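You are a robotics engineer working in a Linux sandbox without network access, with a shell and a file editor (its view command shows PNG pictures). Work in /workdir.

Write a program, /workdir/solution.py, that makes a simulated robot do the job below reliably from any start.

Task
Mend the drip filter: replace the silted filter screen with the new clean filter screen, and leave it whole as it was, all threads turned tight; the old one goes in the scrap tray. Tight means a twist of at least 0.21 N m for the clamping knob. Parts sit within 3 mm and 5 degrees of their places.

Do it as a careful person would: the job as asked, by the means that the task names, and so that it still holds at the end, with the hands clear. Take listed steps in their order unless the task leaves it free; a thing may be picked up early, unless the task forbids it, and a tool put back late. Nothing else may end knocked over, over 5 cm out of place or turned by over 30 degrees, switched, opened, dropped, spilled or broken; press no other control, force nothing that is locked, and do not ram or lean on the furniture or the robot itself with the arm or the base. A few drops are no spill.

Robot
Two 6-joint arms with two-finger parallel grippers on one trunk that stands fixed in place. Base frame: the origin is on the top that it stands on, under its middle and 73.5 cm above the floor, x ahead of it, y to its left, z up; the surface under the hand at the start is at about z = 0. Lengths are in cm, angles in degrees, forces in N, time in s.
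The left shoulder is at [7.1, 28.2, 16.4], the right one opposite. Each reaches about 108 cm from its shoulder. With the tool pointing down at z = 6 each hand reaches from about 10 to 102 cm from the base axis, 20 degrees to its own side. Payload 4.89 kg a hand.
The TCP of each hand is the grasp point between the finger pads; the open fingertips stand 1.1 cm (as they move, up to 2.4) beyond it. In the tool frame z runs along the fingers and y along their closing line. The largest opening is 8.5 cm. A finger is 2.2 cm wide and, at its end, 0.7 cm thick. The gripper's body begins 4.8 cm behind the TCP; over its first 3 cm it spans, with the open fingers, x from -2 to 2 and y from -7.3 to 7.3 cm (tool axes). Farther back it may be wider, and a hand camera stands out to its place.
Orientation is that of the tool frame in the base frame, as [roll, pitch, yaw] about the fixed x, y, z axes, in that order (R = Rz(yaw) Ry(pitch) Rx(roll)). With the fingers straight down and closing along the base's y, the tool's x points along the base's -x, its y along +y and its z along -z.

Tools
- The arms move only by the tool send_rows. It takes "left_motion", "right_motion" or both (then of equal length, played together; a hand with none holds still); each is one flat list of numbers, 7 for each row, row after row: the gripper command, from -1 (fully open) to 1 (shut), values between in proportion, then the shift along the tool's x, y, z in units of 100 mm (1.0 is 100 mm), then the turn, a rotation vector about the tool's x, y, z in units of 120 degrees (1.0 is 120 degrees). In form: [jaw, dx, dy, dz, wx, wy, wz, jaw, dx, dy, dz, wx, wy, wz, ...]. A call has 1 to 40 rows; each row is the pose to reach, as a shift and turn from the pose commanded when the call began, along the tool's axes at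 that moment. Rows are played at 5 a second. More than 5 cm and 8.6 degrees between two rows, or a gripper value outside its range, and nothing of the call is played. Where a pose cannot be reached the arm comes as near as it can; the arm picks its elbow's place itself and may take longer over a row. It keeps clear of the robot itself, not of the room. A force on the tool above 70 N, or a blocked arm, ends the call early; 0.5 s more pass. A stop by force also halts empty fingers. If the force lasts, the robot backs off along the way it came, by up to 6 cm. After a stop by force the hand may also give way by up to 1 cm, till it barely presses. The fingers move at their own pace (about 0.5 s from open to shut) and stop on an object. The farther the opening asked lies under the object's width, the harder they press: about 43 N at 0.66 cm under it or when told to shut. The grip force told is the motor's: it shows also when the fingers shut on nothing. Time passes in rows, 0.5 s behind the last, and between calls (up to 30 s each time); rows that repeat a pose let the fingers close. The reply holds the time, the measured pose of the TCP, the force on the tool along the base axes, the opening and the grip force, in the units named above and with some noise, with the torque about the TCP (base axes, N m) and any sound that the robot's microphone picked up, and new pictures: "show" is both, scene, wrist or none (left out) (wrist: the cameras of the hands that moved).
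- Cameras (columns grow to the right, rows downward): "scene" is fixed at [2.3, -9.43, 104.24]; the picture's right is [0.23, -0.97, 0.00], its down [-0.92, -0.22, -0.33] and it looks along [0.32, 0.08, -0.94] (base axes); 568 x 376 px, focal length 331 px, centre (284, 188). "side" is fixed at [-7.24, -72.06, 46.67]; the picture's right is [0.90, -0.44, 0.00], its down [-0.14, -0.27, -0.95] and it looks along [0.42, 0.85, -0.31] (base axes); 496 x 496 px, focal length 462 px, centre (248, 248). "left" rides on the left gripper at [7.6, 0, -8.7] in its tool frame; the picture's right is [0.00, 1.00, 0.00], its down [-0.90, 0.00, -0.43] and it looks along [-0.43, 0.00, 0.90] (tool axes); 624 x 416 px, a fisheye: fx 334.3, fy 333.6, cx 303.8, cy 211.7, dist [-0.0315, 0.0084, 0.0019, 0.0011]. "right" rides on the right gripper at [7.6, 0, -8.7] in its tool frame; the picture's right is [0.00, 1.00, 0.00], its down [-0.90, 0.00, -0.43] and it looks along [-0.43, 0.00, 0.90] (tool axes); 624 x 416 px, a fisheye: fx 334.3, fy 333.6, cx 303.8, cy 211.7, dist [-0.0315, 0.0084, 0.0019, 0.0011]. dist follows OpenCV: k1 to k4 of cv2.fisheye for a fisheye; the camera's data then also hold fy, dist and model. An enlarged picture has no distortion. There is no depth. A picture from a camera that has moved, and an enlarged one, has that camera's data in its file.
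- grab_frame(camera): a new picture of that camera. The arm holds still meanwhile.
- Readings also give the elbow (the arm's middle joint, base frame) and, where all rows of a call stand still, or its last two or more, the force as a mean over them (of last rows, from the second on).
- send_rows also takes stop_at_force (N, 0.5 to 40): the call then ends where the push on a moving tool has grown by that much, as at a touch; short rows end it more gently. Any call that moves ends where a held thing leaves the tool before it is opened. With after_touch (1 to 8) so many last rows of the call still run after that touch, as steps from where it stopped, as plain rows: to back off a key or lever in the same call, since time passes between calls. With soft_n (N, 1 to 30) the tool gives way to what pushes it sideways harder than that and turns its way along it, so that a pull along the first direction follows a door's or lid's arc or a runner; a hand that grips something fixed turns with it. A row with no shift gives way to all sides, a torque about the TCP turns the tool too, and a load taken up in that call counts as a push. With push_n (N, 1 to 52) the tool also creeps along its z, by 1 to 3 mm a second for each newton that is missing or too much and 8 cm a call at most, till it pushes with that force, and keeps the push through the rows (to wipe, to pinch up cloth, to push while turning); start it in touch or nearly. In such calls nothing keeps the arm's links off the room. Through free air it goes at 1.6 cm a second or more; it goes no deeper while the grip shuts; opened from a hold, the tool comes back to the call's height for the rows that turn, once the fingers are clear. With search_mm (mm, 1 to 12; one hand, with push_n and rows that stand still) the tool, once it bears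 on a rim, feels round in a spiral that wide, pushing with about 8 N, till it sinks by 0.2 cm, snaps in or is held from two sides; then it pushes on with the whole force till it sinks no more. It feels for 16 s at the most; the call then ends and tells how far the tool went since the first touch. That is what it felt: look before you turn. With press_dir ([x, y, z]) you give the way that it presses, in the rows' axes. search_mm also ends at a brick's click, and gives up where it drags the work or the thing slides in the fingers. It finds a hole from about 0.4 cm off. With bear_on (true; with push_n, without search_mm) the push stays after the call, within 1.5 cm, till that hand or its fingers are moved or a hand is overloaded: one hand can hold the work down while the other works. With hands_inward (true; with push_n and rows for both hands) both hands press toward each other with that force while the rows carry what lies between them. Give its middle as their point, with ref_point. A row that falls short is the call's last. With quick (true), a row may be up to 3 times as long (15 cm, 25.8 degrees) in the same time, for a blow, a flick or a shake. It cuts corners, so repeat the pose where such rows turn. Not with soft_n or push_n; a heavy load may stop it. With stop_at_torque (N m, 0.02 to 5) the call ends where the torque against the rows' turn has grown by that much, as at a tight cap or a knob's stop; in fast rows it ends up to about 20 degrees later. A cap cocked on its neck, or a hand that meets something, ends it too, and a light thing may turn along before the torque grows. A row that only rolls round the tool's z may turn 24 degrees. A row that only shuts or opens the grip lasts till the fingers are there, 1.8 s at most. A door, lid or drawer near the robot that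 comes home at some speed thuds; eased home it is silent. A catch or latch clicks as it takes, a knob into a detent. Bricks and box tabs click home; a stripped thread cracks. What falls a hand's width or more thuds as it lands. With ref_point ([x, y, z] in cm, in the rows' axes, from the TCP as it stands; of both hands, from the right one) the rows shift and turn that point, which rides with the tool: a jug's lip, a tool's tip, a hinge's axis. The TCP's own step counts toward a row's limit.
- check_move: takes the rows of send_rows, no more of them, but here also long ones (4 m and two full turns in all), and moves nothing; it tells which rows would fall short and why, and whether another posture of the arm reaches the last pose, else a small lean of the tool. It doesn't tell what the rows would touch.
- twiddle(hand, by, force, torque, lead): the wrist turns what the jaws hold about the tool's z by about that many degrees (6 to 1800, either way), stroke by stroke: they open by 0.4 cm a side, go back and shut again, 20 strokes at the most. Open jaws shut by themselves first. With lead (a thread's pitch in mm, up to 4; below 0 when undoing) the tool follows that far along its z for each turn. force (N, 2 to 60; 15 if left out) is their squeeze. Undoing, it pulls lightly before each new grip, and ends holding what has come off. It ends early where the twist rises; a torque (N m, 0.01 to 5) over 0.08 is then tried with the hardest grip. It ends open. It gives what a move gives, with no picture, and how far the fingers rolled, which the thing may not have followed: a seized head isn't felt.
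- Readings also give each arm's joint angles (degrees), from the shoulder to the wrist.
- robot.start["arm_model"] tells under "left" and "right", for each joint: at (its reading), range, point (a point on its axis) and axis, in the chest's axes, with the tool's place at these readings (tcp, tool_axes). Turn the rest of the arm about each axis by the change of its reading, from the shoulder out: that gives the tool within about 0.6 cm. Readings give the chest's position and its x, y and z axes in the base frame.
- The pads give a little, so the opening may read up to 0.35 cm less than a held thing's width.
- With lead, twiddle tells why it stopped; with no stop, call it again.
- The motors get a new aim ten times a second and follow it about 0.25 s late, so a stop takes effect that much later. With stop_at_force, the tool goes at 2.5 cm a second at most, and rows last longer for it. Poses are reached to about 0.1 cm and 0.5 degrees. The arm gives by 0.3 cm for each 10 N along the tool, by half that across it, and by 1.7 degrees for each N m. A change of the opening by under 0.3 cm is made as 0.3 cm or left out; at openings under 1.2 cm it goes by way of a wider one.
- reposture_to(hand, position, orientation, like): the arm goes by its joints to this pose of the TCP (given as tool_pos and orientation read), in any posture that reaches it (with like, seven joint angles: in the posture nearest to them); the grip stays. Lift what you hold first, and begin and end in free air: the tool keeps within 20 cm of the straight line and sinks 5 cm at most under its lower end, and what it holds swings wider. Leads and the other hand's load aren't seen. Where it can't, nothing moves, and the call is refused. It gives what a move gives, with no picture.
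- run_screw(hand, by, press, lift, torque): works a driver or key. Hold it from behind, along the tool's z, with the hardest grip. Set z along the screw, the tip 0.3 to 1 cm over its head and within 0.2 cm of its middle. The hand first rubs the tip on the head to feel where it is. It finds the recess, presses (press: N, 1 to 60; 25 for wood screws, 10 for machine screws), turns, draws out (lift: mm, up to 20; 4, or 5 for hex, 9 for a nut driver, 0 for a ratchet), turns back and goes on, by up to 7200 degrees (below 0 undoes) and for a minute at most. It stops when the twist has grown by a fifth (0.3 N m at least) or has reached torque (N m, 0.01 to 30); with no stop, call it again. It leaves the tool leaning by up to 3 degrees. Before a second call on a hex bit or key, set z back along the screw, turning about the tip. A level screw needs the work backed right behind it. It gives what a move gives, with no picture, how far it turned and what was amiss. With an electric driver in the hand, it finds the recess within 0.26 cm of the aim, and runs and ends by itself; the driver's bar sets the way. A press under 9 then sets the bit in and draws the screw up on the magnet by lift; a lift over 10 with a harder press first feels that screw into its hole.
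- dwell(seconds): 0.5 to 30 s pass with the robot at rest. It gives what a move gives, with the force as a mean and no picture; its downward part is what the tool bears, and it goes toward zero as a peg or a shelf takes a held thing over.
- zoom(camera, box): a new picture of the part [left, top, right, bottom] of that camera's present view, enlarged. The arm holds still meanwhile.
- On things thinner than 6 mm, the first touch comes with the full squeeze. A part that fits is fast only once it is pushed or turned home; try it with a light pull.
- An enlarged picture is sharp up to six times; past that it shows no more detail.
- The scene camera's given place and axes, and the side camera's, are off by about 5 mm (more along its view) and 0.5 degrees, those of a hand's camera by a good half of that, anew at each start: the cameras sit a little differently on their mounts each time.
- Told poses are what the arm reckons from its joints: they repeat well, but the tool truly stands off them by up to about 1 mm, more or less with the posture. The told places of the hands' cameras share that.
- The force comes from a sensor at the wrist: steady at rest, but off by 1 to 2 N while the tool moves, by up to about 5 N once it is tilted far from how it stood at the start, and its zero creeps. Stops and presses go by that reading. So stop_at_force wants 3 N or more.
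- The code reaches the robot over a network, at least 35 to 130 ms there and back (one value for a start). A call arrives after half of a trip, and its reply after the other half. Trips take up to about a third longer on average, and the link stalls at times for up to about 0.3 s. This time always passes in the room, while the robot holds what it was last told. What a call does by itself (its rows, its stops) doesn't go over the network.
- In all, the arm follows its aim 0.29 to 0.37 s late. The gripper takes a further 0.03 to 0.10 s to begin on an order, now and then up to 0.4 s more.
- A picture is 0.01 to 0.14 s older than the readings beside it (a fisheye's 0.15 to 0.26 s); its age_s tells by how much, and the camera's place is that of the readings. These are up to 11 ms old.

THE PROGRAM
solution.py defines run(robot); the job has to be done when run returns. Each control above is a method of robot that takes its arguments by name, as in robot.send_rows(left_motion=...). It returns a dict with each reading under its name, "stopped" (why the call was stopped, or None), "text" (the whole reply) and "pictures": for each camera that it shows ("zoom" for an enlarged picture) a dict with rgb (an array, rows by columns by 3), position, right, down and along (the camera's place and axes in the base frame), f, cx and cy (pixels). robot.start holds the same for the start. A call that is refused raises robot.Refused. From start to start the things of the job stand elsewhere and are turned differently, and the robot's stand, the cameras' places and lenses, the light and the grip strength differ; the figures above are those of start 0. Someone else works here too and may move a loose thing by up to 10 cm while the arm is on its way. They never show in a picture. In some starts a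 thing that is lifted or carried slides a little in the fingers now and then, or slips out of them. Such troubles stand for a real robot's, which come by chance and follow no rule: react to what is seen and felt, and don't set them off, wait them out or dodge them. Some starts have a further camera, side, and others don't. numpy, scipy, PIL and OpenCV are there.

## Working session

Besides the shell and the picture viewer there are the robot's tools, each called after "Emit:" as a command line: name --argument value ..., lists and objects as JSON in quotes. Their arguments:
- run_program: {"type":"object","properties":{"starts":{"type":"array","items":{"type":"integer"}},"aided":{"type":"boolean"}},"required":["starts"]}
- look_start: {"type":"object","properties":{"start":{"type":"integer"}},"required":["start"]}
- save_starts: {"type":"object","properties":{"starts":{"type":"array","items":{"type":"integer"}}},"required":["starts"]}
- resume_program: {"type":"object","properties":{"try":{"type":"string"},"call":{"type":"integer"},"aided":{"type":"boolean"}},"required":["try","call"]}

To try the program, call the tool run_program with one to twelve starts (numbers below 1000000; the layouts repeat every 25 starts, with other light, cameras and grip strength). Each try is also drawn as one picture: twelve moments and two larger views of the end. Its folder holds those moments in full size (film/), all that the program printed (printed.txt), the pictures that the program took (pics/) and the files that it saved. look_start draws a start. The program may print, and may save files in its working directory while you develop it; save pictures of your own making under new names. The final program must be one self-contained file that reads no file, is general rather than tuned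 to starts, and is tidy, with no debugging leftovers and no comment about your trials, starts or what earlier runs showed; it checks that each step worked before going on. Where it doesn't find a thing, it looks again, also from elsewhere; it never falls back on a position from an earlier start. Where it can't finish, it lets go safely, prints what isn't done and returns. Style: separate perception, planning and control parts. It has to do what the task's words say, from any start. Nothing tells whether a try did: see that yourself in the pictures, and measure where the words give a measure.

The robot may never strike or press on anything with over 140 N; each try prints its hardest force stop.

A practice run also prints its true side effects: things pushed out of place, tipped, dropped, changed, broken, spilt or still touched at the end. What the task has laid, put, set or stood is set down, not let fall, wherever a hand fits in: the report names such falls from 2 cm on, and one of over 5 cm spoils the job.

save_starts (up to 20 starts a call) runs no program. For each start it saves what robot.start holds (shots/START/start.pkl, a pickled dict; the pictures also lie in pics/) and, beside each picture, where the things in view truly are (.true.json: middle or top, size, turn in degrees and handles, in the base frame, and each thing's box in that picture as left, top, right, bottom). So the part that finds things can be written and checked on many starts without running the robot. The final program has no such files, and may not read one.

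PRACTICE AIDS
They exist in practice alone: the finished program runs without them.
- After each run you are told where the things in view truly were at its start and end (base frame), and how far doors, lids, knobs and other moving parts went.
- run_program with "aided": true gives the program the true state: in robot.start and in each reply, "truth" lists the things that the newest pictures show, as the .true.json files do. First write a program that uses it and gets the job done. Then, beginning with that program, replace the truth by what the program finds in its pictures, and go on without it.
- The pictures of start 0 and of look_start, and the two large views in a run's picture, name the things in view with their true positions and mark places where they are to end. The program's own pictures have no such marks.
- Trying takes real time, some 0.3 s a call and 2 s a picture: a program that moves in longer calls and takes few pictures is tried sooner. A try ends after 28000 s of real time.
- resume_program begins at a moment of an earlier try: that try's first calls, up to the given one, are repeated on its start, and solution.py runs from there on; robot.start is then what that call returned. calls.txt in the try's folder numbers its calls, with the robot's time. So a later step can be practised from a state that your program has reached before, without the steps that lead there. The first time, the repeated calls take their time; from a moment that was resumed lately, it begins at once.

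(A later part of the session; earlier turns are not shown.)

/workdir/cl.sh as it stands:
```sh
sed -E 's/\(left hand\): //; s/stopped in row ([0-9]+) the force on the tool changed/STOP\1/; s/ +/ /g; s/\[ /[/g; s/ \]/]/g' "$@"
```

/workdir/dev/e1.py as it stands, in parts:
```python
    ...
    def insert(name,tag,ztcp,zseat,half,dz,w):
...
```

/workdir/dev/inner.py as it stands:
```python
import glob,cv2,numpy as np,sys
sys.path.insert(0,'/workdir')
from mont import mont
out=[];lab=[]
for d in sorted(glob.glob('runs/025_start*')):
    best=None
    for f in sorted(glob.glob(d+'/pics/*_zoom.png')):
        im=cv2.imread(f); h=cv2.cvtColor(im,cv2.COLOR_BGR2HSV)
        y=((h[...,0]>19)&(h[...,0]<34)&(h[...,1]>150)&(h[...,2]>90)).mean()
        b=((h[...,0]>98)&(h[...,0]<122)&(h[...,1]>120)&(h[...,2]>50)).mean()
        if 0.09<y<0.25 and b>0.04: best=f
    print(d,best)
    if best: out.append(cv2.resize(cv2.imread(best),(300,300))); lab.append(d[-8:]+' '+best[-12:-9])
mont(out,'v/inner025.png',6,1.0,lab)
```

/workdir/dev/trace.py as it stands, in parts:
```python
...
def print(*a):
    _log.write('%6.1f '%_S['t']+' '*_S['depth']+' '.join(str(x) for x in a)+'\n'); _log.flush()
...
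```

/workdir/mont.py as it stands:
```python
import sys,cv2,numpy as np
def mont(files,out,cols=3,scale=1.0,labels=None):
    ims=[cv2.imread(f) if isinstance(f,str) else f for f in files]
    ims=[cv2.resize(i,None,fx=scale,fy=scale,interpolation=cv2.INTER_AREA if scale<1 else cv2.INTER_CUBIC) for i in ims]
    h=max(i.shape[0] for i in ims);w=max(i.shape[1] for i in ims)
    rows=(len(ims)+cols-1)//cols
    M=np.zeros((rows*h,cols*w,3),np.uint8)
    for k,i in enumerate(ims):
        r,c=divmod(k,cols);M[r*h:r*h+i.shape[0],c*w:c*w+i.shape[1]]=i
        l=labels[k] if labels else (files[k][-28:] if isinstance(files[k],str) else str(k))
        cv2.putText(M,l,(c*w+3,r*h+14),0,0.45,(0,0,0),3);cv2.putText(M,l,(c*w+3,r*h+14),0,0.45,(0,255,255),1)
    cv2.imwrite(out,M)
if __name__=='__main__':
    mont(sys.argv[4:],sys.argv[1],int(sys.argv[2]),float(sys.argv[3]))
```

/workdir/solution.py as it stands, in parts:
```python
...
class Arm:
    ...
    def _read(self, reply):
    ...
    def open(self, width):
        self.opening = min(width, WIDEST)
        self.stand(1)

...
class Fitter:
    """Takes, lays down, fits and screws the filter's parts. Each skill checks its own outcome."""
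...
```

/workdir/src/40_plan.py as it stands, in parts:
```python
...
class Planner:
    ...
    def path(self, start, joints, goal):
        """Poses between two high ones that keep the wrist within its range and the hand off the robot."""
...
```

View /workdir/v/out37.png

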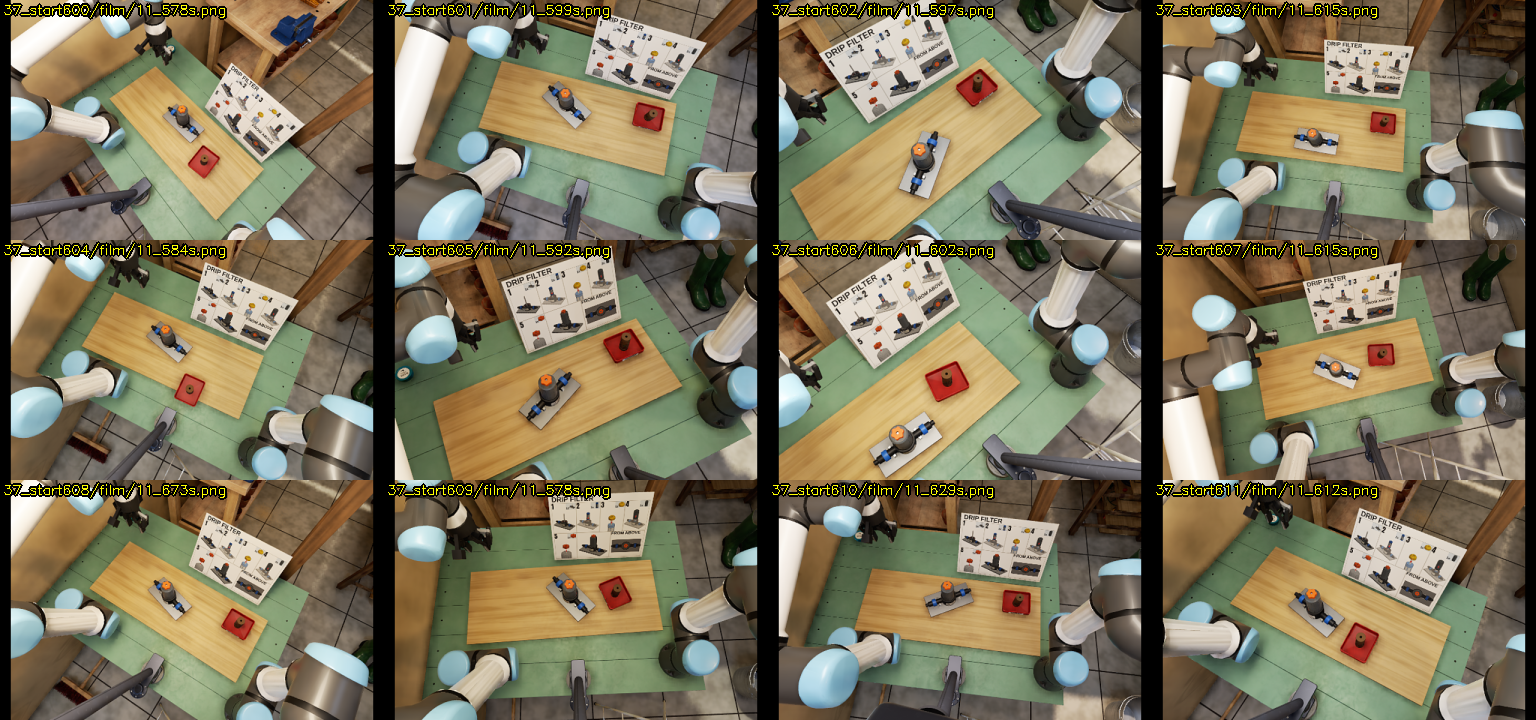

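```bash
cd /workdir && sed -e 's/025_start/037_start/; s/inner025/inner037/' dev/inner.py > dev/inner37.py && python3 dev/inner37.py && python3 - <<'E'
import sys; sys.path.insert(0,'/workdir')
from mont import mont
import cv2
fs=['013','016','020','119','126','137','142','145','150','326','332','335','419','422']
out=[cv2.resize(cv2.imread(f'runs/037_start610/pics/{f}_zoom.png'),(300,300)) for f in fs]
mont(out,'v/h610.png',5,1.0,fs)
E
ls v | tail -50
```

```text
runs/037_start600 runs/037_start600/pics/272_zoom.png
runs/037_start601 runs/037_start601/pics/282_zoom.png
runs/037_start602 runs/037_start602/pics/293_zoom.png
runs/037_start603 runs/037_start603/pics/291_zoom.png
runs/037_start604 runs/037_start604/pics/274_zoom.png
runs/037_start605 runs/037_start605/pics/287_zoom.png
runs/037_start606 runs/037_start606/pics/276_zoom.png
runs/037_start607 runs/037_start607/pics/305_zoom.png
runs/037_start608 runs/037_start608/pics/286_zoom.png
runs/037_start609 runs/037_start609/pics/304_zoom.png
runs/037_start610 runs/037_start610/pics/304_zoom.png
runs/037_start611 runs/037_start611/pics/288_zoom.png
a.png
b.png
end019.png
end025.png
ext.png
h610.png
inner025.png
inner025b.png
inner037.png
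masks.png
out35.png
out37.png
p219.png
s330.png
wall.png
wood_009_left.png
wood_012_left.png
wood_016_left.png
z330.png
```

View /workdir/v/inner037.png

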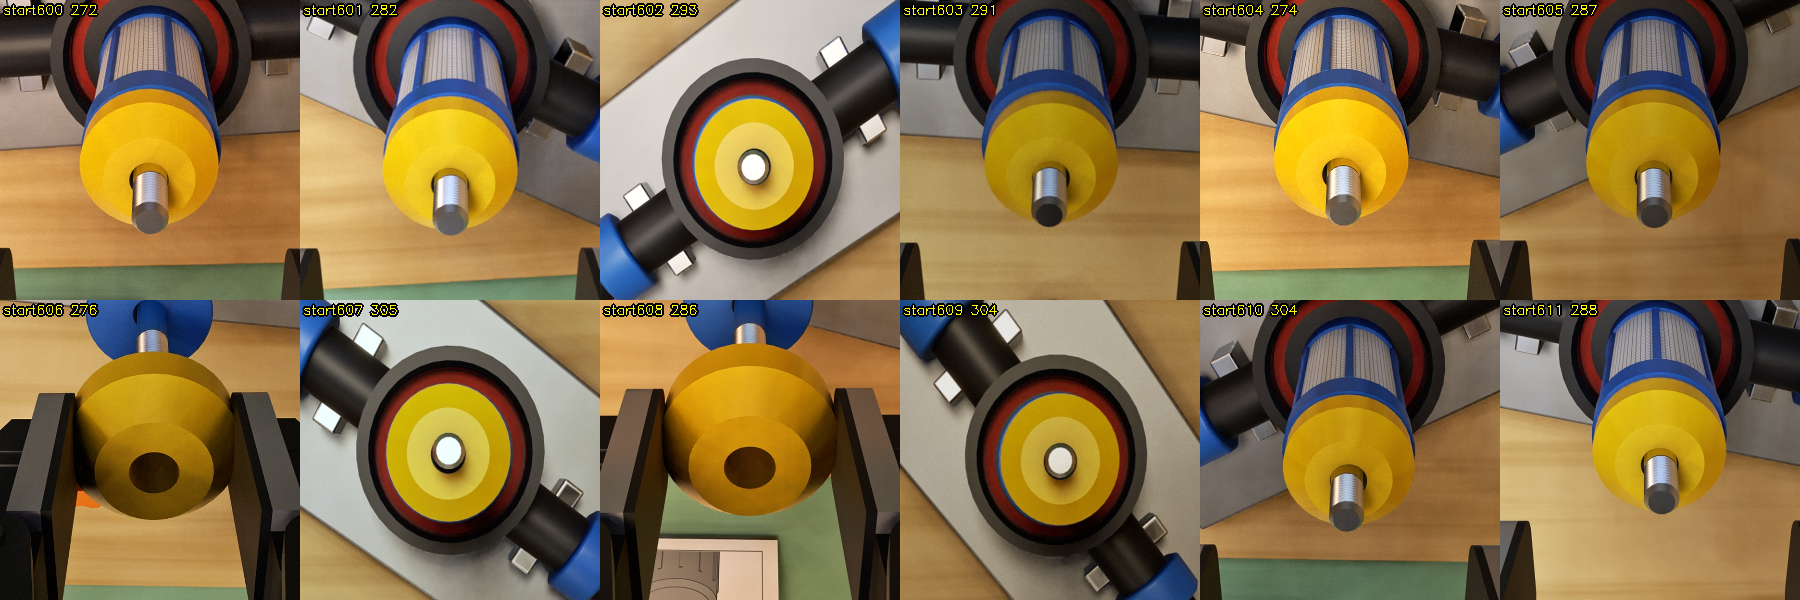

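View /workdir/v/h610.png

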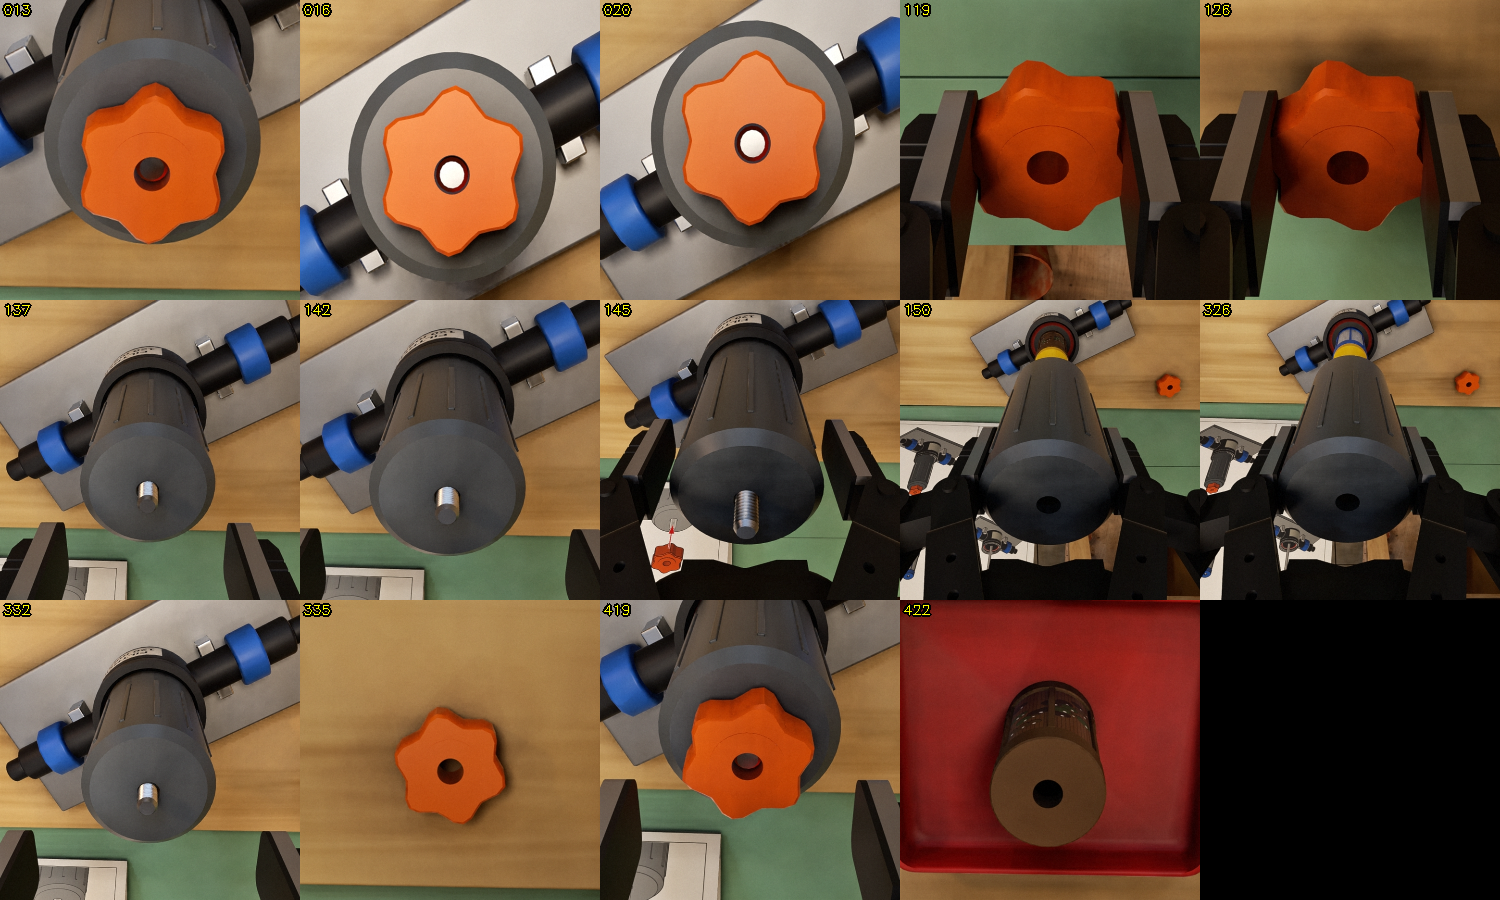

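```bash
cd /workdir && cat dev/torque2.py; for s in 610 600 606; do echo == $s; grep -n twiddle runs/037_start$s/calls.txt | cut -c1-250; tail -3 runs/037_start$s/calls.txt | cut -c1-200; done
```

```text
import numpy as np
def run(robot):
    def rows(jaw,deg,n=4,**k):
        return robot.send_rows(left_motion=[jaw,0,0,0,0,0,deg/120]*n,**k)
    def mz(jaw,n=4):
        v=[rows(jaw,0,2)['left_moment'][2] for _ in range(n)]
        return np.mean(v),np.std(v)
    def yaw(r): return [t['yaw'] for t in r.get('truth',[]) if t['name']=='clamping knob']
    rows(-0.2,0); m0,s0=mz(-0.2,12); print('open %.3f sd %.3f'%(m0,s0))
    r=rows(1,0,show='wrist'); m,s=mz(1); print('shut %.2f sd %.2f'%(m-m0,s),yaw(r))
    tot=0; out=[]
    for d in [0.3]*10:
        r=rows(1,d,2,show='wrist'); tot+=d; m,s=mz(1,3)
        out.append('%.1f: %.2f/%.2f %s'%(tot,r['left_moment'][2]-m0,m-m0,yaw(r)))
    print('tighten',' | '.join(out)); out=[]
    for d in [-3]*6+[-6]*7:
        r=rows(1,d,2,show='wrist'); tot+=d; m,s=mz(1,3)
        out.append('%.0f: %.2f/%.2f %s'%(tot,r['left_moment'][2]-m0,m-m0,yaw(r)))
    print('undo',' | '.join(out))
    rows(-0.2,0)
== 610
366:366 596.8 s twiddle
367:367 609.4 s twiddle
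380 626.8 s send_rows
381 628.0 s send_rows
382 629.3 s send_rows
== 600
335:335 548.9 s twiddle
336:336 562.5 s twiddle
347 573.4 s grab_frame
348 576.6 s send_rows
349 577.9 s send_rows
== 606
353:353 572.2 s twiddle
354:354 584.6 s twiddle
366 597.6 s grab_frame
367 600.8 s send_rows
368 602.1 s send_rows
```

```bash
cd /workdir && cp dev/torque2.py solution.py && sed -n 360,372p runs/037_start610/calls.txt
```

```text
360 574.6 s send_rows
361 578.3 s send_rows
362 580.2 s send_rows
363 581.5 s send_rows
364 582.6 s send_rows
365 584.1 s send_rows
366 596.8 s twiddle
367 609.4 s twiddle
368 610.5 s send_rows
369 611.8 s send_rows
370 612.7 s send_rows
371 614.0 s send_rows
372 614.1 s zoom
```

Emit:
resume_program --try "037_start610" --call 367 --aided true

```text
start 610: the program ran to its end; ended at 736 s after 111 calls; force stops 0; side effects: none; picture: runs/038_start610/film.png
truly, at the start (base frame, cm): filter head middle [34.8, 6.7, 9.4], turned -63.0 degrees; clean filter screen middle [18.9, -9.1, 4.9], turned -1.0 degrees; filter housing middle [34.8, 6.7, 11.6], turned -63.0 degrees; clamping knob middle [34.8, 6.7, 17.5], turned -63.0 degrees; filter scrap top [36.8, -25.8, 1.3], turned -91.0 degrees; drip filter leaflet middle [60.0, -16.7, 13.3], turned -92.0 degrees; scrap tray middle [36.8, -25.8, 2.2], turned -91.0 degrees
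truly, at the end (base frame, cm): filter head middle [34.9, 6.8, 9.4], turned -62.0 degrees; clean filter screen middle [34.9, 6.8, 10.4], turned 1.0 degrees; filter housing middle [34.9, 6.8, 11.6], turned -66.0 degrees; clamping knob middle [34.9, 6.8, 17.5], turned -76.0 degrees; silted filter screen middle [36.6, -25.9, 5.3], turned -63.0 degrees; filter scrap top [36.8, -25.8, 1.3], turned -91.0 degrees; filter parts board middle [30.2, 5.3, 0.5], turned -91.0 degrees; drip filter leaflet middle [60.0, -16.7, 13.3], turned -92.0 degrees; scrap tray middle [36.8, -25.8, 2.2], turned -91.0 degrees
open 0.006 sd 0.005
shut -0.11 sd 0.13 [-134.0]
tighten 0.3: 0.06/0.11 [-134.0] | 0.6: 0.28/0.01 [-134.0] | 0.9: 0.09/0.19 [-134.0] | 1.2: 0.39/0.27 [-134.0] | 1.5: 0.35/0.31 [-134.0] | 1.8: 0.28/0.16 [-134.0] | 2.1: 0.02/0.22 [-134.0] | 2.4: 0.46/0.18 [-134.0] | 2.7: 0.26/0.09 [-134.0] | 3.0: 0.00/0.32 [-134.0]
undo -0: -0.45/0.09 [-133.0] | -3: -0.25/-0.18 [-131.0] | -6: -0.40/-0.25 [-128.0] | -9: -0.09/-0.06 [-125.0] | -12: -0.04/-0.10 [-122.0] | -15: -0.21/-0.12 [-119.0] | -21: -0.15/0.01 [-113.0] | -27: -0.08/-0.02 [-107.0] | -33: -0.02/-0.02 [-101.0] | -39: -0.01/0.00 [-94.0] | -45: -0.02/-0.00 [-89.0] | -51: -0.02/0.00 [-82.0] | -57: 0.03/0.04 [-76.0]
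```

```bash
cd /workdir && cp dev/solution_029.py solution.py && cmp solution.py dev/solution_029.py && echo restored
```

```text
restored
```

```bash
cd /workdir && cat > dev/torque3.py <<'E'
import numpy as np
def run(robot):
    def rows(jaw,deg,n=4,**k):
        return robot.send_rows(left_motion=[jaw,0,0,0,0,0,deg/120]*n,**k)
    def mz(jaw,n=4):
        v=[rows(jaw,0,2)['left_moment'][2] for _ in range(n)]
        return np.mean(v),np.std(v)/np.sqrt(n)
    def yaw(r): return [(t['name'][:8],t['yaw']) for t in r.get('truth',[]) if t['name'] in('clamping knob',)]
    rows(-0.2,0); m0,s0=mz(-0.2,8); print('open %.3f se %.3f'%(m0,s0))
    r=rows(1,0,show='wrist'); m,s=mz(1,16); print('shut %.2f se %.2f'%(m-m0,s),yaw(r))
    tot=0
    for d in [1.0]*8:
        r=rows(1,d,2,show='wrist'); tot+=d; m,s=mz(1,16)
        print('%.0f deg: %.2f +- %.2f %s'%(tot,m-m0,s,yaw(r)))
    rows(-0.2,0)
E
cp dev/torque3.py solution.py
```

```text
(no output)
```

Emit:
resume_program --try "037_start610" --call 367 --aided true

```text
start 610: the program ran to its end; ended at 792 s after 163 calls; force stops 0; side effects: none; picture: runs/039_start610/film.png
truly, at the start (base frame, cm): filter head middle [34.8, 6.7, 9.4], turned -63.0 degrees; clean filter screen middle [18.9, -9.1, 4.9], turned -1.0 degrees; filter housing middle [34.8, 6.7, 11.6], turned -63.0 degrees; clamping knob middle [34.8, 6.7, 17.5], turned -63.0 degrees; filter scrap top [36.8, -25.8, 1.3], turned -91.0 degrees; drip filter leaflet middle [60.0, -16.7, 13.3], turned -92.0 degrees; scrap tray middle [36.8, -25.8, 2.2], turned -91.0 degrees
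truly, at the end (base frame, cm): filter head middle [34.9, 6.7, 9.4], turned -63.0 degrees; filter housing middle [34.8, 6.8, 11.5], turned -67.0 degrees; clamping knob middle [34.9, 6.7, 17.5], turned -140.0 degrees; silted filter screen middle [36.6, -25.8, 5.3], turned -63.0 degrees; filter scrap top [36.8, -25.8, 1.3], turned -91.0 degrees; filter parts board middle [30.2, 5.3, 0.5], turned -91.0 degrees; drip filter leaflet middle [60.0, -16.7, 13.3], turned -92.0 degrees; scrap tray middle [36.8, -25.8, 2.2], turned -91.0 degrees
open 0.005 se 0.002
shut -0.06 se 0.03 [('clamping', -134.0)]
1 deg: 0.14 +- 0.03 [('clamping', -133.0)]
2 deg: 0.17 +- 0.03 [('clamping', -134.0)]
3 deg: 0.22 +- 0.05 [('clamping', -134.0)]
4 deg: 0.14 +- 0.04 [('clamping', -135.0)]
5 deg: 0.19 +- 0.05 [('clamping', -136.0)]
6 deg: 0.24 +- 0.05 [('clamping', -137.0)]
7 deg: 0.24 +- 0.04 [('clamping', -138.0)]
8 deg: 0.24 +- 0.06 [('clamping', -139.0)]
```

```bash
cd /workdir && cp dev/solution_029.py solution.py && cmp solution.py dev/solution_029.py && echo restored
```

```text
restored
```

```bash
cd /workdir && ls -d runs/02[67]* ; for d in runs/026* runs/027*; do echo == $d; cat $d/printed.txt | cut -c1-900; done; cat dev/torque.py; cat src/50_arm.py
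```

```text
runs/026_start213
runs/027_start213
== runs/026_start213
open -0.0125 5.08
shut [0.37, 0.19, -0.21] 3.16 [0.9, -0.4, 0.9]
-0.5: -0.27 [102.0] | -1.0: -0.20 [103.0] | -1.5: -0.29 [103.0] | -2.0: -0.29 [104.0] | -2.5: -0.12 [104.0] | -3.0: -0.05 [105.0] | -3.5: -0.13 [105.0] | -4.0: -0.36 [106.0] | -4.5: -0.13 [106.0] | -5.0: -0.12 [107.0] | -5.5: -0.30 [107.0] | -6.0: -0.27 [108.0] | -8.0: -0.25 [110.0] | -10.0: -0.16 [112.0] | -12.0: -0.19 [114.0] | -14.0: -0.10 [116.0] | -16.0: -0.03 [118.0] | -18.0: -0.14 [120.0]
== runs/027_start213
open -0.006 sd 0.005
shut 0.02 sd 0.07 [102.0]
tighten 0.3: 0.04/0.06 [102.0] | 0.6: 0.07/0.09 [102.0] | 0.9: -0.09/-0.11 [102.0] | 1.2: 0.34/0.07 [102.0] | 1.5: 0.27/0.07 [102.0] | 1.8: 0.40/0.02 [102.0] | 2.1: 0.32/0.26 [102.0] | 2.4: 0.03/-0.07 [101.0] | 2.7: 0.43/0.36 [101.0] | 3.0: 0.38/0.14 [101.0]
undo -0: -0.31/-0.08 [103.0] | -3: -0.09/0.00 [105.0] | -6: -0.31/-0.15 [108.0] | -9: -0.24/-0.09 [111.0] | -12: -0.21/-0.13 [114.0] | -15: -0.15/-0.05 [118.0] | -21: -0.06/-0.04 [124.0] | -27: -0.06/-0.05 [130.0] | -33: -0.02/-0.03 [136.0] | -39: -0.02/-0.02 [142.0] | -45: -0.03/-0.02 [148.0] | -51: -0.06/-0.04 [154.0] | -57: -0.03/-0.03 [160.0]
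import numpy as np
def run(robot):
    def rows(jaw,deg,n=4,**k):
        return robot.send_rows(left_motion=[jaw,0,0,0,0,0,deg/120]*n,**k)
    r=rows(-0.2,0); m0=np.mean([rows(-0.2,0,8)['left_moment'][2] for _ in range(4)]); print('open',m0,r['left_gripper_width'])
    r=rows(1,0); print('shut',r['left_moment'],r['left_gripper_width'],r['left_contact_force'])
    def yaw(r): return [t['yaw'] for t in r.get('truth',[]) if t['name']=='clamping knob']
    tot=0; out=[]
    for d in [-0.5]*12+[-2]*6:
        r=rows(1,d,3,show='wrist'); tot+=d
        out.append('%.1f: %.2f %s'%(tot,r['left_moment'][2]-m0,yaw(r)))
    print(' | '.join(out))
    rows(-0.2,0)
# ======================================================================================
# Control: one arm
# ======================================================================================

ROW_SHIFT, ROW_TURN, ROW_ROLL, MOST_ROWS = 4.0, 8.0, 22.0, 40
WIDEST = 8.5


class Arm:
    """Moves a hand through poses in the base frame and keeps its latest readings."""

    def __init__(self, robot, side):
        self.robot, self.side = robot, side
        self.linkage = Linkage(robot.start, side)
        self._read(robot.start)
        self.aim = self.pose
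        self.opening = self.width

    def _read(self, reply):
        def reading(name):
            return np.array(reply[f"{self.side}_{name}"], float)

        R = Rotation.from_euler("xyz", reading("orientation"), degrees=True).as_matrix()
        self.pose = Pose(reading("tool_pos"), R)
        self.joints = reading("joint angles")
        self.width = float(reading("gripper_width"))
        self.force, self.moment = reading("contact_force"), reading("moment")

    def _order(self, control, **arguments):
        """Works one of the robot's controls; returns why it stopped, if it did."""
        try:
            reply = control(**arguments)
        except self.robot.Refused as refusal:
            raise Trouble(f"the robot refused: {refusal}") from refusal
        self._read(reply)
        return reply["stopped"]

    def _play(self, steps, goal, **options):
        """Plays rows of (shift, turn) in the tool's axes; returns why they stopped, if they did."""
        jaw = 1 - 2 * self.opening / WIDEST
        rows = [float(x) for shift, turn in steps for x in (np.clip(jaw, -1, 1), *shift / 10, *turn / 120)]
        stopped = self._order(self.robot.send_rows, **{f"{self.side}_motion": rows}, **options)
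        self.aim = self.pose if stopped or "push_n" in options else goal
        if stopped and "left the tool" in stopped:
            raise Slipped("the part slipped out of the fingers")
        return stopped

    def _trim_aim(self):
        """In free air, a lasting gap between aim and pose means that the aim has drifted."""
        gap = self.pose.p - self.aim.p
        turn = rotation_vector(self.pose.R @ self.aim.R.T)
        self.aim = Pose(self.pose.p - np.clip(gap, -0.04, 0.04), rotation(-np.clip(turn, -0.15, 0.15)) @ self.pose.R)

    def _line(self, goal, pace, rest, **options):
        shift = self.aim.R.T @ (goal.p - self.aim.p)
        turn = rotation_vector(self.aim.R.T @ goal.R)
        count = int(max(np.linalg.norm(shift) / pace, np.linalg.norm(turn) / ROW_TURN)) + 1
        if count + rest > MOST_ROWS:
            halfway = self.aim.toward(goal, 0.5)
            return self._line(halfway, pace, 0, **options) or self._line(goal, pace, rest, **options)
        shares = [min(k / count, 1) for k in range(1, count + rest + 1)]
        return self._play([(shift * s, turn * s) for s in shares], goal, **options)

    def move(self, goal, pace=ROW_SHIFT, rest=1):
        """Goes straight to a pose through free air."""
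        stopped = self._line(goal, pace, rest)
        if not stopped and not self.is_at(goal, 0.3):
            stopped = self._line(goal, pace, 3)
        self._trim_aim()
        if stopped:
            raise OutOfReach(goal, stopped)
        self._expect(goal)

    def _expect(self, goal):
        if not self.is_at(goal, 0.6):
            self._trim_aim()
            raise OutOfReach(goal)

    def settle(self, goal, pace=ROW_SHIFT):
        """Like move, but as exactly as the arm allows."""
        self.move(goal, pace, rest=2)
        for _ in range(2):
            if not self.is_at(goal, 0.07):
                self.move(goal, pace, rest=2)

    def raise_to(self, z):
        if self.aim.p[2] < z - 0.3:
            self.move(Pose(at_height(self.aim.p, z), self.aim.R), pace=3.0)

    def is_at(self, goal, slack):
        return np.linalg.norm(self.pose.p - goal.p) < slack and self.pose.turn_to(goal) < 6 * slack

    def feel(self, goal, force=4.0, pace=0.4):
        """Goes slowly toward a pose; returns whether a touch ended that early."""
        touched = self._line(goal, pace, 1, stop_at_force=force)
        if not touched:
            self._expect(goal)
        return bool(touched)

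    def roll(self, degrees, to=None, pace=ROW_ROLL, **options):
        """Turns the hand about its own axis, clockwise seen from behind, on its way to a point."""
        to = self.aim.p if to is None else to
        shift = self.aim.R.T @ (to - self.aim.p)
        count = int(abs(degrees) / pace) + 1
        steps = [(shift * k / count, degrees * UP * k / count) for k in range(1, count + 1)]
        return self._play(steps, Pose(to, self.aim.R @ rotation(degrees * UP)), **options)

    def follow(self, poses):
        steps = [self.aim.inverse() @ pose for pose in poses]
        if self._play([(step.p, rotation_vector(step.R)) for step in steps], poses[-1]):
            raise Trouble("the hand was stopped")

    def stand(self, rows=2, **options):
        return self._play([(np.zeros(3), np.zeros(3))] * rows, self.aim, **options)

    def open(self, width):
        self.opening = min(width, WIDEST)
        self.stand(1)

    def shut(self):
        self.opening = 0.0
        self.stand(2)

    def can_reach(self, goal):
        """Asks the robot whether it would get straight to a pose without meeting itself."""
        step = self.aim.inverse() @ goal
        row = [float(x) for x in (0, *step.p / 10, *rotation_vector(step.R) / 120)]
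        return "fall short" not in self.robot.check_move(**{f"{self.side}_motion": row})["text"]

    def wind_wrist(self, angle):
        """Rolls the hand until its last joint reads this angle."""
        if self.roll(self.joints[6] - angle):
            raise Trouble("the wrist was stopped")

    def twist_to(self, torque):
        """Turns what is between the fingers clockwise, stroke by stroke; returns whether it took that torque."""
        stopped = self._order(self.robot.twiddle, hand=self.side, by=180, force=30, torque=torque, lead=10 * PITCH)
        self.aim, self.opening = self.pose, self.width
        return "torque asked" in (stopped or "")


class Pilot:
    """Takes the working hand, and what it holds, from place to place over the top of things."""

    def __init__(self, arm, planner):
        self.arm, self.planner = arm, planner
        self.load = None  # the held part
        self.hold = None  # its pose in the tool's frame

    @property
    def load_pose(self):
        return self.arm.pose @ self.hold

    @property
    def holds_from_above(self):
        return angle_between(self.hold.axis, -UP) < 20

    @property
    def holds_firmly(self):
        return self.holds_from_above and self.hold.p[2] < self.load.grip + 1.6

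    def safe_z(self, R):
        """The TCP height at which the hand and its load clear everything, even if a long load slides."""
        middles, radii = hand_spheres(self.arm.width)
        lowest = ((middles @ R.T)[:, 2] - radii).min()
        if self.load:
            lowest = min(lowest, (self.hold.apply(self.load.outline()) @ R.T)[:, 2].min() - 1.8 * self.load.is_long)
        return SAFE_HEIGHT - lowest

    def rise(self):
        self.arm.raise_to(self.safe_z(self.arm.aim.R))

    def travel(self, goal):
        arm = self.arm
        if level_distance(arm.aim.p, goal.p) > 0.3 or not arm.is_at(Pose(arm.pose.p, goal.R), 0.3):
            self.rise()
            high = Pose(at_height(goal.p, max(goal.p[2], self.safe_z(goal.R))), goal.R)
            for pose in self.planner.path(arm.aim, arm.joints, high):
                arm.move(Pose(at_height(pose.p, max(pose.p[2], self.safe_z(pose.R))), pose.R), rest=0)
        if arm.aim.p[2] - goal.p[2] > 3 and not arm.can_reach(goal):
            raise OutOfReach(goal)
        arm.settle(goal, pace=3.0)

    def hover(self, goal):
        self.travel(Pose(at_height(goal.p, self.safe_z(goal.R)), goal.R))

    def look_at(self, target, offset=(0, 0), z=0.0, part=None):
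        """Goes to a safe height over a point, with the TCP so far ahead of it and beside it."""
        z = max(z, self.safe_z(pointing_down()))
        self.travel(self.planner.viewpoint(target, z, offset, self.arm.width, part))
```

```bash
cd /workdir && grep -rh -i "twiddle" runs/0[0-3]*/printed.txt | cut -c1-420 | head -30; cat dev/trace.py; cat lg.sh sec.sh
```

```text
# ---- dev tracing
import pickle as _pk, time as _time, traceback as _tb
np.set_printoptions(precision=2,suppress=True,linewidth=200)
_log=open('log.txt','w'); _S=dict(t=0,n=0,truth={},depth=0)
def print(*a):
    _log.write('%6.1f '%_S['t']+' '*_S['depth']+' '.join(str(x) for x in a)+'\n'); _log.flush()
_TN={'clamping knob':'clamping knob','housing':'filter housing','pressure cone':'pressure cone','clean screen':'clean filter screen','silted screen':'silted filter screen','rod':'filter head'}
def _err(shape,pose):
    t=_S['truth'].get(_TN.get(shape.name))
    if not t: return ''
    return 'err %s true tilt %s'%(shape.middle(pose)-t['centre'],t['tilt'])
class _Robot:
    def __init__(s,r): s._r=r; s.start=r.start
    def __getattr__(s,k):
        f=getattr(s._r,k)
        if k=='Refused': return f
        def g(**kw):
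            r=f(**kw); _S['t']=r.get('clock',_S['t']); _S['last']=r
            if r.get('pictures'):
                _S['truth']={t['name']:t for t in r.get('truth',[])}; _S['n']+=1
                j=_S['job']
                _pk.dump(dict(pic=list(r['pictures'].values())[0],truth=r.get('truth'),tool=(j.arm.pose.p,j.arm.pose.R),gain=j.scout.eye.gain,mount=j.scout.eye.mount and (j.scout.eye.mount.p,j.scout.eye.mount.R),head=j.bench.head and (j.bench.head.p,j.bench.head.R)),open('d%03d_%s.pkl'%(_S['n'],k),'wb'))
            if k=='send_rows' and r['stopped'] and 'left_motion' in kw: print('  stop:',r['stopped'][11:40],r['left_tool_pos'],r['left_contact_force'],r['left_moment'],r['left_gripper_width'])
            return r
        return g
def _wrap(cls,name,after=None):
    f=getattr(cls,name)
    def g(self,*a,**k):
        if not after: print(name,*[x.name for x in a if isinstance(x,Shape)]); _S['depth']+=1
        try: r=f(self,*a,**k)
        finally:
            if not after: _S['depth']-=1
        if after: print(name,after(self,r,*a))
        return r
    setattr(cls,name,g)
def _wrapf(name,after):
    f=globals()[name]
    def g(*a,**k):
        r=f(*a,**k); t=after(r,*a)
        if t: print(name,t)
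        return r
    globals()[name]=g
_wrapf('fit_near',lambda r,v,sh,*a: v.dist is None and '#%d %s %.2f %s tilt %.1f %s'%(_S['n'],sh.name,r.score,sh.middle(r.pose),r.pose.tilt,_err(sh,r.pose)))
_wrapf('fit_held',lambda r,v,sh,tool,ex: '#%d %s %.2f moved %s swing %.1f tilt %.1f %s'%(_S['n'],sh.name,r.score,tool.R.T@(sh.middle(r.pose)-sh.middle(ex)),angle_between(r.pose.axis,ex.axis),r.pose.tilt,_err(sh,r.pose)))
_wrapf('solve_mount',lambda r,s,g: len(s)==8 and '%s %s %s err %.3f'%(r[0].p,rotation_vector(r[0].R),r[1],r[2]))
_wrapf('sightings',lambda r,v,sh,*a: '#%d %s '%(_S['n'],sh.name)+' '.join('%s'%(sh.middle(f).round(1)) for f in r[:3])+' true %s'%(_S['truth'].get(_TN[sh.name]) or {}).get('centre'))
_wrapf('find_plan',lambda r,*a: '#%d %s'%(_S['n'],r and (r.p,round(heading_of(r.R[:,0])))))
_wrapf('find_leaflet',lambda r,*a: str(r))
for _m in 'pick_up set_down put_on_rod unscrew start_thread run_down tighten recover'.split(): _wrap(Fitter,_m)
_wrap(Fitter,'shut_on',lambda s,r,p:'w %.2f F %s'%(s.arm.width,s.arm.force))
_wrap(Fitter,'stroke',lambda s,r,*a:'%s F %s M %s'%(s.arm.pose.p,s.arm.force,s.arm.moment))
_wrap(Fitter,'lower_to',lambda s,r,*a:'%s underside %s rod %s F %s'%(r,s.pilot.load_pose.p,s.bench.head.p[:2],s.arm.force))
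_wrap(Arm,'twist_to',lambda s,r,n:'%s rolled %s'%(r,_S['last'].get('fingers rolled')))
_wrapf('fit_anyhow',lambda r,v,sh,*a: '#%d %s %.2f ev %.0f col %.2f %s tilt %.1f hd %.0f %s'%(_S['n'],sh.name,r.score,r.evidence,max(colour_share(x,sh,r.pose)[0] for x in v),sh.middle(r.pose),r.pose.tilt,heading_of(r.pose.axis),_err(sh,r.pose)))
_wrap(Scout,'is_bare_board',lambda s,r,p,*a:'%s %s'%(p,r))
def run(robot):
    r=_Robot(robot); j=_S['job']=Job(r); j.robot=r
    try: DEV(j) if 'DEV' in globals() else j.do()
    except Exception: print(_tb.format_exc())
r=$1; shift
for s in "$@"; do echo "=== $s"; grep -E "While|Not done|Error|mended|FORCED|Traceback" runs/${r}_start$s/log.txt | ./cl.sh | cut -c1-150 | awk '{k=$0; sub(/^ *[0-9.]+ /,"",k); if(k==p){c++}else{if(c)print "   (x" c+1 ")"; c=0; print}; p=k} END{if(c)print "   (x" c+1 ")"}' | grep -v ": forced"; done
awk -v a=$3 -v b=$4 '$1>=a && $1<=b' runs/$1_start$2/log.txt | ./cl.sh | cut -c1-190
```

```bash
cd /workdir && cat > dev/torque4.py <<'E'
import numpy as np, pickle
def run(robot):
    def rows(jaw,deg,n=4,**k):
        return robot.send_rows(left_motion=[jaw,0,0,0,0,0,deg/120]*n,**k)
    def ramp(jaw,deg,n=4,**k):
        return robot.send_rows(left_motion=[x for i in range(1,n+1) for x in (jaw,0,0,0,0,0,deg/120*i/n)],**k)
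    def yaw(r): return [t['yaw'] for t in r.get('truth',[]) if t['name'] in('clamping knob','filter housing')]
    J=lambda w: 1-2*w/8.5
    print(robot.start['text'][:1500])
    rows(-0.2,0); r=rows(1,0); w=r['left_gripper_width']; print(r['text'][:900])
    for name,jaw in (('shut',1),('w-0.3',J(w-0.3)),('w',J(w)),('w+0.1',J(w+0.1))):
        rows(-0.2,0); r=rows(jaw,0)
        v=[rows(jaw,0,1)['left_moment'] for _ in range(8)]
        d=[robot.dwell(seconds=2)['left_moment'] for _ in range(4)]
        print(name,r['left_gripper_width'],r['left_finger_force'],'rows',np.mean(v,0).round(2),np.std(v,0).round(2),'dwell',np.mean(d,0).round(2),np.std(d,0).round(2))
    rows(-0.2,0); rows(1,0)
    r=ramp(1,-45,8,show='wrist'); print('undone',yaw(r))
    tot=-45; log=[]
    for k in range(36):
        v=[]
        for i in range(6):
            r=ramp(1,0.5,1,**({'show':'wrist'} if i==5 else {})); tot+=0.5; v.append(r['left_moment'][2])
            if 'crack' in r['text'] or r['stopped']: print('!!',r['text'][:600])
        log.append((tot,v,yaw(r)))
        print('%.0f: %.2f +- %.2f %s'%(tot,np.mean(v),np.std(v)/np.sqrt(5),yaw(r)))
    pickle.dump(log,open('curve.pkl','wb'))
    rows(-0.2,0)
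E
cp dev/torque4.py solution.py
```

```text
(no output)
```

Emit:
resume_program --try "037_start610" --call 367 --aided true

```text
start 610: the program ran to its end; ended at 904 s after 278 calls; force stops 0; side effects: none; picture: runs/040_start610/film.png
truly, at the start (base frame, cm): filter head middle [34.8, 6.7, 9.4], turned -63.0 degrees; clean filter screen middle [18.9, -9.1, 4.9], turned -1.0 degrees; filter housing middle [34.8, 6.7, 11.6], turned -63.0 degrees; clamping knob middle [34.8, 6.7, 17.5], turned -63.0 degrees; filter scrap top [36.8, -25.8, 1.3], turned -91.0 degrees; drip filter leaflet middle [60.0, -16.7, 13.3], turned -92.0 degrees; scrap tray middle [36.8, -25.8, 2.2], turned -91.0 degrees
truly, at the end (base frame, cm): filter head middle [34.8, 6.7, 9.4], turned -63.0 degrees; filter housing middle [34.8, 6.8, 11.5], turned -68.0 degrees; clamping knob middle [34.8, 6.7, 17.5], turned -148.0 degrees; silted filter screen middle [36.6, -25.8, 5.3], turned -63.0 degrees; filter scrap top [36.8, -25.8, 1.3], turned -91.0 degrees; filter parts board middle [30.3, 5.3, 0.5], turned -91.0 degrees; drip filter leaflet middle [60.0, -16.7, 13.3], turned -92.0 degrees; scrap tray middle [36.8, -25.8, 2.2], turned -91.0 degrees
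: the twist at the wrist rose to the torque asked for
clock: 612.6
left_tool_pos: [34.87, 6.74, 19.26]
left_orientation: [179.7, -0.1, -178.1]
left_contact_force: [-2.3, 2.0, 2.3]
left_mean force: [0.1, -0.1, 0.68]
left_moment: [-0.42, -0.13, 0.18]
left_gripper_width: 3.16
left_finger_force: 34.5
left_joint angles: [33.7, -3.2, 0.0, 116.2, 112.7, 90.2, 35.6]
left_elbow: [3.6, 42.69, 58.81]
right_tool_pos: [19.33, -77.96, 62.06]
right_orientation: [-180.0, 0.2, 89.9]
right_contact_force: [-0.1, 0.4, 1.4]
right_mean force: [-0.19, 0.28, 1.26]
right_moment: [-0.05, -0.03, -0.01]
right_gripper_width: 8.53
right_finger_force: 0.2
right_joint angles: [-90.1, -3.0, 0.0, 48.7, 45.9, 90.0, 0.1]
right_elbow: [6.69, -39.79, 58.79]
left joints allow a turn about the tool's z of: [210.0, -140.0]
chest position: [0.01, -0.01, 16.39]
chest axes: [[1.0, 0.0, 0.0], [0.0, 1.0, 0.0], [0.0, 0.0, 1.0]]
shut 3.16 32.8 rows [-0.05  0.03 -0.05] [0.33 0.14 0.13] dwell [-0.11  0.04 -0.03] [0.5  0.14 0.14]
w-0.3 3.16 18.6 rows [ 0.05  0.09 -0.06] [0.27 0.05 0.07] dwell [-0.14  0.12 -0.01] [0.19 0.07 0.08]
w 3.2 0.0 rows [-0.02  0.08  0.01] [0.02 0.01 0.  ] dwell [-0.01  0.05  0.01] [0.01 0.02 0.  ]
w+0.1 3.26 0.1 rows [0.   0.07 0.01] [0.01 0.01 0.  ] dwell [0.   0.08 0.01] [0.02 0.03 0.  ]
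undone [-67.0, -88.0]
-42: 0.06 +- 0.00 [-67.0, -91.0]
-39: 0.05 +- 0.00 [-67.0, -94.0]
-36: 0.06 +- 0.01 [-67.0, -97.0]
-33: 0.09 +- 0.00 [-67.0, -100.0]
-30: 0.11 +- 0.00 [-67.0, -103.0]
-27: 0.12 +- 0.01 [-67.0, -106.0]
-24: 0.14 +- 0.01 [-67.0, -109.0]
-21: 0.16 +- 0.01 [-67.0, -112.0]
-18: 0.20 +- 0.01 [-67.0, -115.0]
-15: 0.25 +- 0.02 [-67.0, -118.0]
-12: 0.23 +- 0.05 [-67.0, -121.0]
-9: 0.24 +- 0.05 [-67.0, -123.0]
-6: 0.28 +- 0.06 [-67.0, -126.0]
-3: 0.41 +- 0.03 [-67.0, -128.0]
0: 0.36 +- 0.08 [-67.0, -131.0]
3: 0.44 +- 0.07 [-67.0, -133.0]
6: 0.54 +- 0.08 [-67.0, -136.0]
9: 0.50 +- 0.10 [-67.0, -138.0]
12: 0.62 +- 0.04 [-67.0, -139.0]
15: 0.60 +- 0.04 [-67.0, -141.0]
18: 0.55 +- 0.05 [-67.0, -142.0]
21: 0.50 +- 0.03 [-67.0, -143.0]
24: 0.57 +- 0.05 [-67.0, -144.0]
27: 0.50 +- 0.05 [-67.0, -144.0]
30: 0.47 +- 0.04 [-67.0, -145.0]
33: 0.39 +- 0.04 [-67.0, -145.0]
36: 0.33 +- 0.05 [-67.0, -146.0]
39: 0.33 +- 0.03 [-67.0, -146.0]
42: 0.24 +- 0.05 [-67.0, -146.0]
45: 0.20 +- 0.04 [-67.0, -146.0]
48: 0.15 +- 0.03 [-67.0, -146.0]
51: 0.03 +- 0.05 [-67.0, -146.0]
54: -0.06 +- 0.03 [-67.0, -146.0]
57: 0.11 +- 0.05 [-67.0, -146.0]
60: 0.47 +- 0.09 [-67.0, -146.0]
63: 0.72 +- 0.04 [-68.0, -148.0]
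```

```bash
cd /workdir && cp dev/solution_029.py solution.py && cmp solution.py dev/solution_029.py && echo restored
```

```text
restored
```

```bash
cd /workdir && cat build.sh && cat > dev/x9.py <<'E'

# ---- dev: twist against angle after the program's own tightening
_tighten0=Fitter.tighten
def _probe(self):
    import builtins
    robot=self.arm.robot._r
    def ramp(jaw,deg,n=4,**k):
        return robot.send_rows(left_motion=[x for i in range(1,n+1) for x in (jaw,0,0,0,0,0,deg/120*i/n)],**k)
    def yaw(r): return ([t['yaw'] for t in r.get('truth',[]) if t['name']=='clamping knob']+[np.nan])[0]
    ramp(-0.2,0); m0=np.mean([ramp(-0.2,0,1)['left_moment'][2] for _ in range(3)])
    y0=yaw(ramp(-0.2,0,show='wrist'))
    r=ramp(1,0); F=r['left_finger_force']
    ramp(1,-48,8)
    A=[];M=[]
    for k in range(17):
        v=[]
        for i in range(4):
            r=ramp(1,0.75,1,**({'show':'wrist'} if i==3 else {})); v.append(r['left_moment'][2]-m0)
        A.append((y0-yaw(r)+180)%360-180); M.append(np.mean(v))
    A=np.array(A);M=np.array(M)
    use=(M>0.09)&(A<=1)
    p=np.polyfit(A[use],M[use],1) if use.sum()>2 else [np.nan,np.nan]
    builtins.print('grip %.0f N; twist at end %.2f; 0.21 reached %.0f deg before; '%(F,p[1],(p[1]-0.21)/p[0])+' '.join('%.0f:%.2f'%x for x in list(zip(A,M))[::2]))
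    r=ramp(-0.2,0); self.arm._read(r); self.arm.aim=self.arm.pose
def _tighten(self):
    rise=self.pilot.rise
    def hooked():
        self.pilot.rise=rise
        _probe(self); rise()
    self.pilot.rise=hooked
    _tighten0(self)
Fitter.tighten=_tighten
E
./build.sh src/*.py dev/trace.py dev/x9.py && python3 -c "import ast;ast.parse(open('solution.py').read())" && tail -3 solution.py
```

```text
#!/bin/bash
# usage: build.sh files... -> solution.py
cat "$@" > /workdir/solution.py; python3 -m py_compile /workdir/solution.py && wc -l /workdir/solution.py
1919 /workdir/solution.py
    self.pilot.rise=hooked
    _tighten0(self)
Fitter.tighten=_tighten
```

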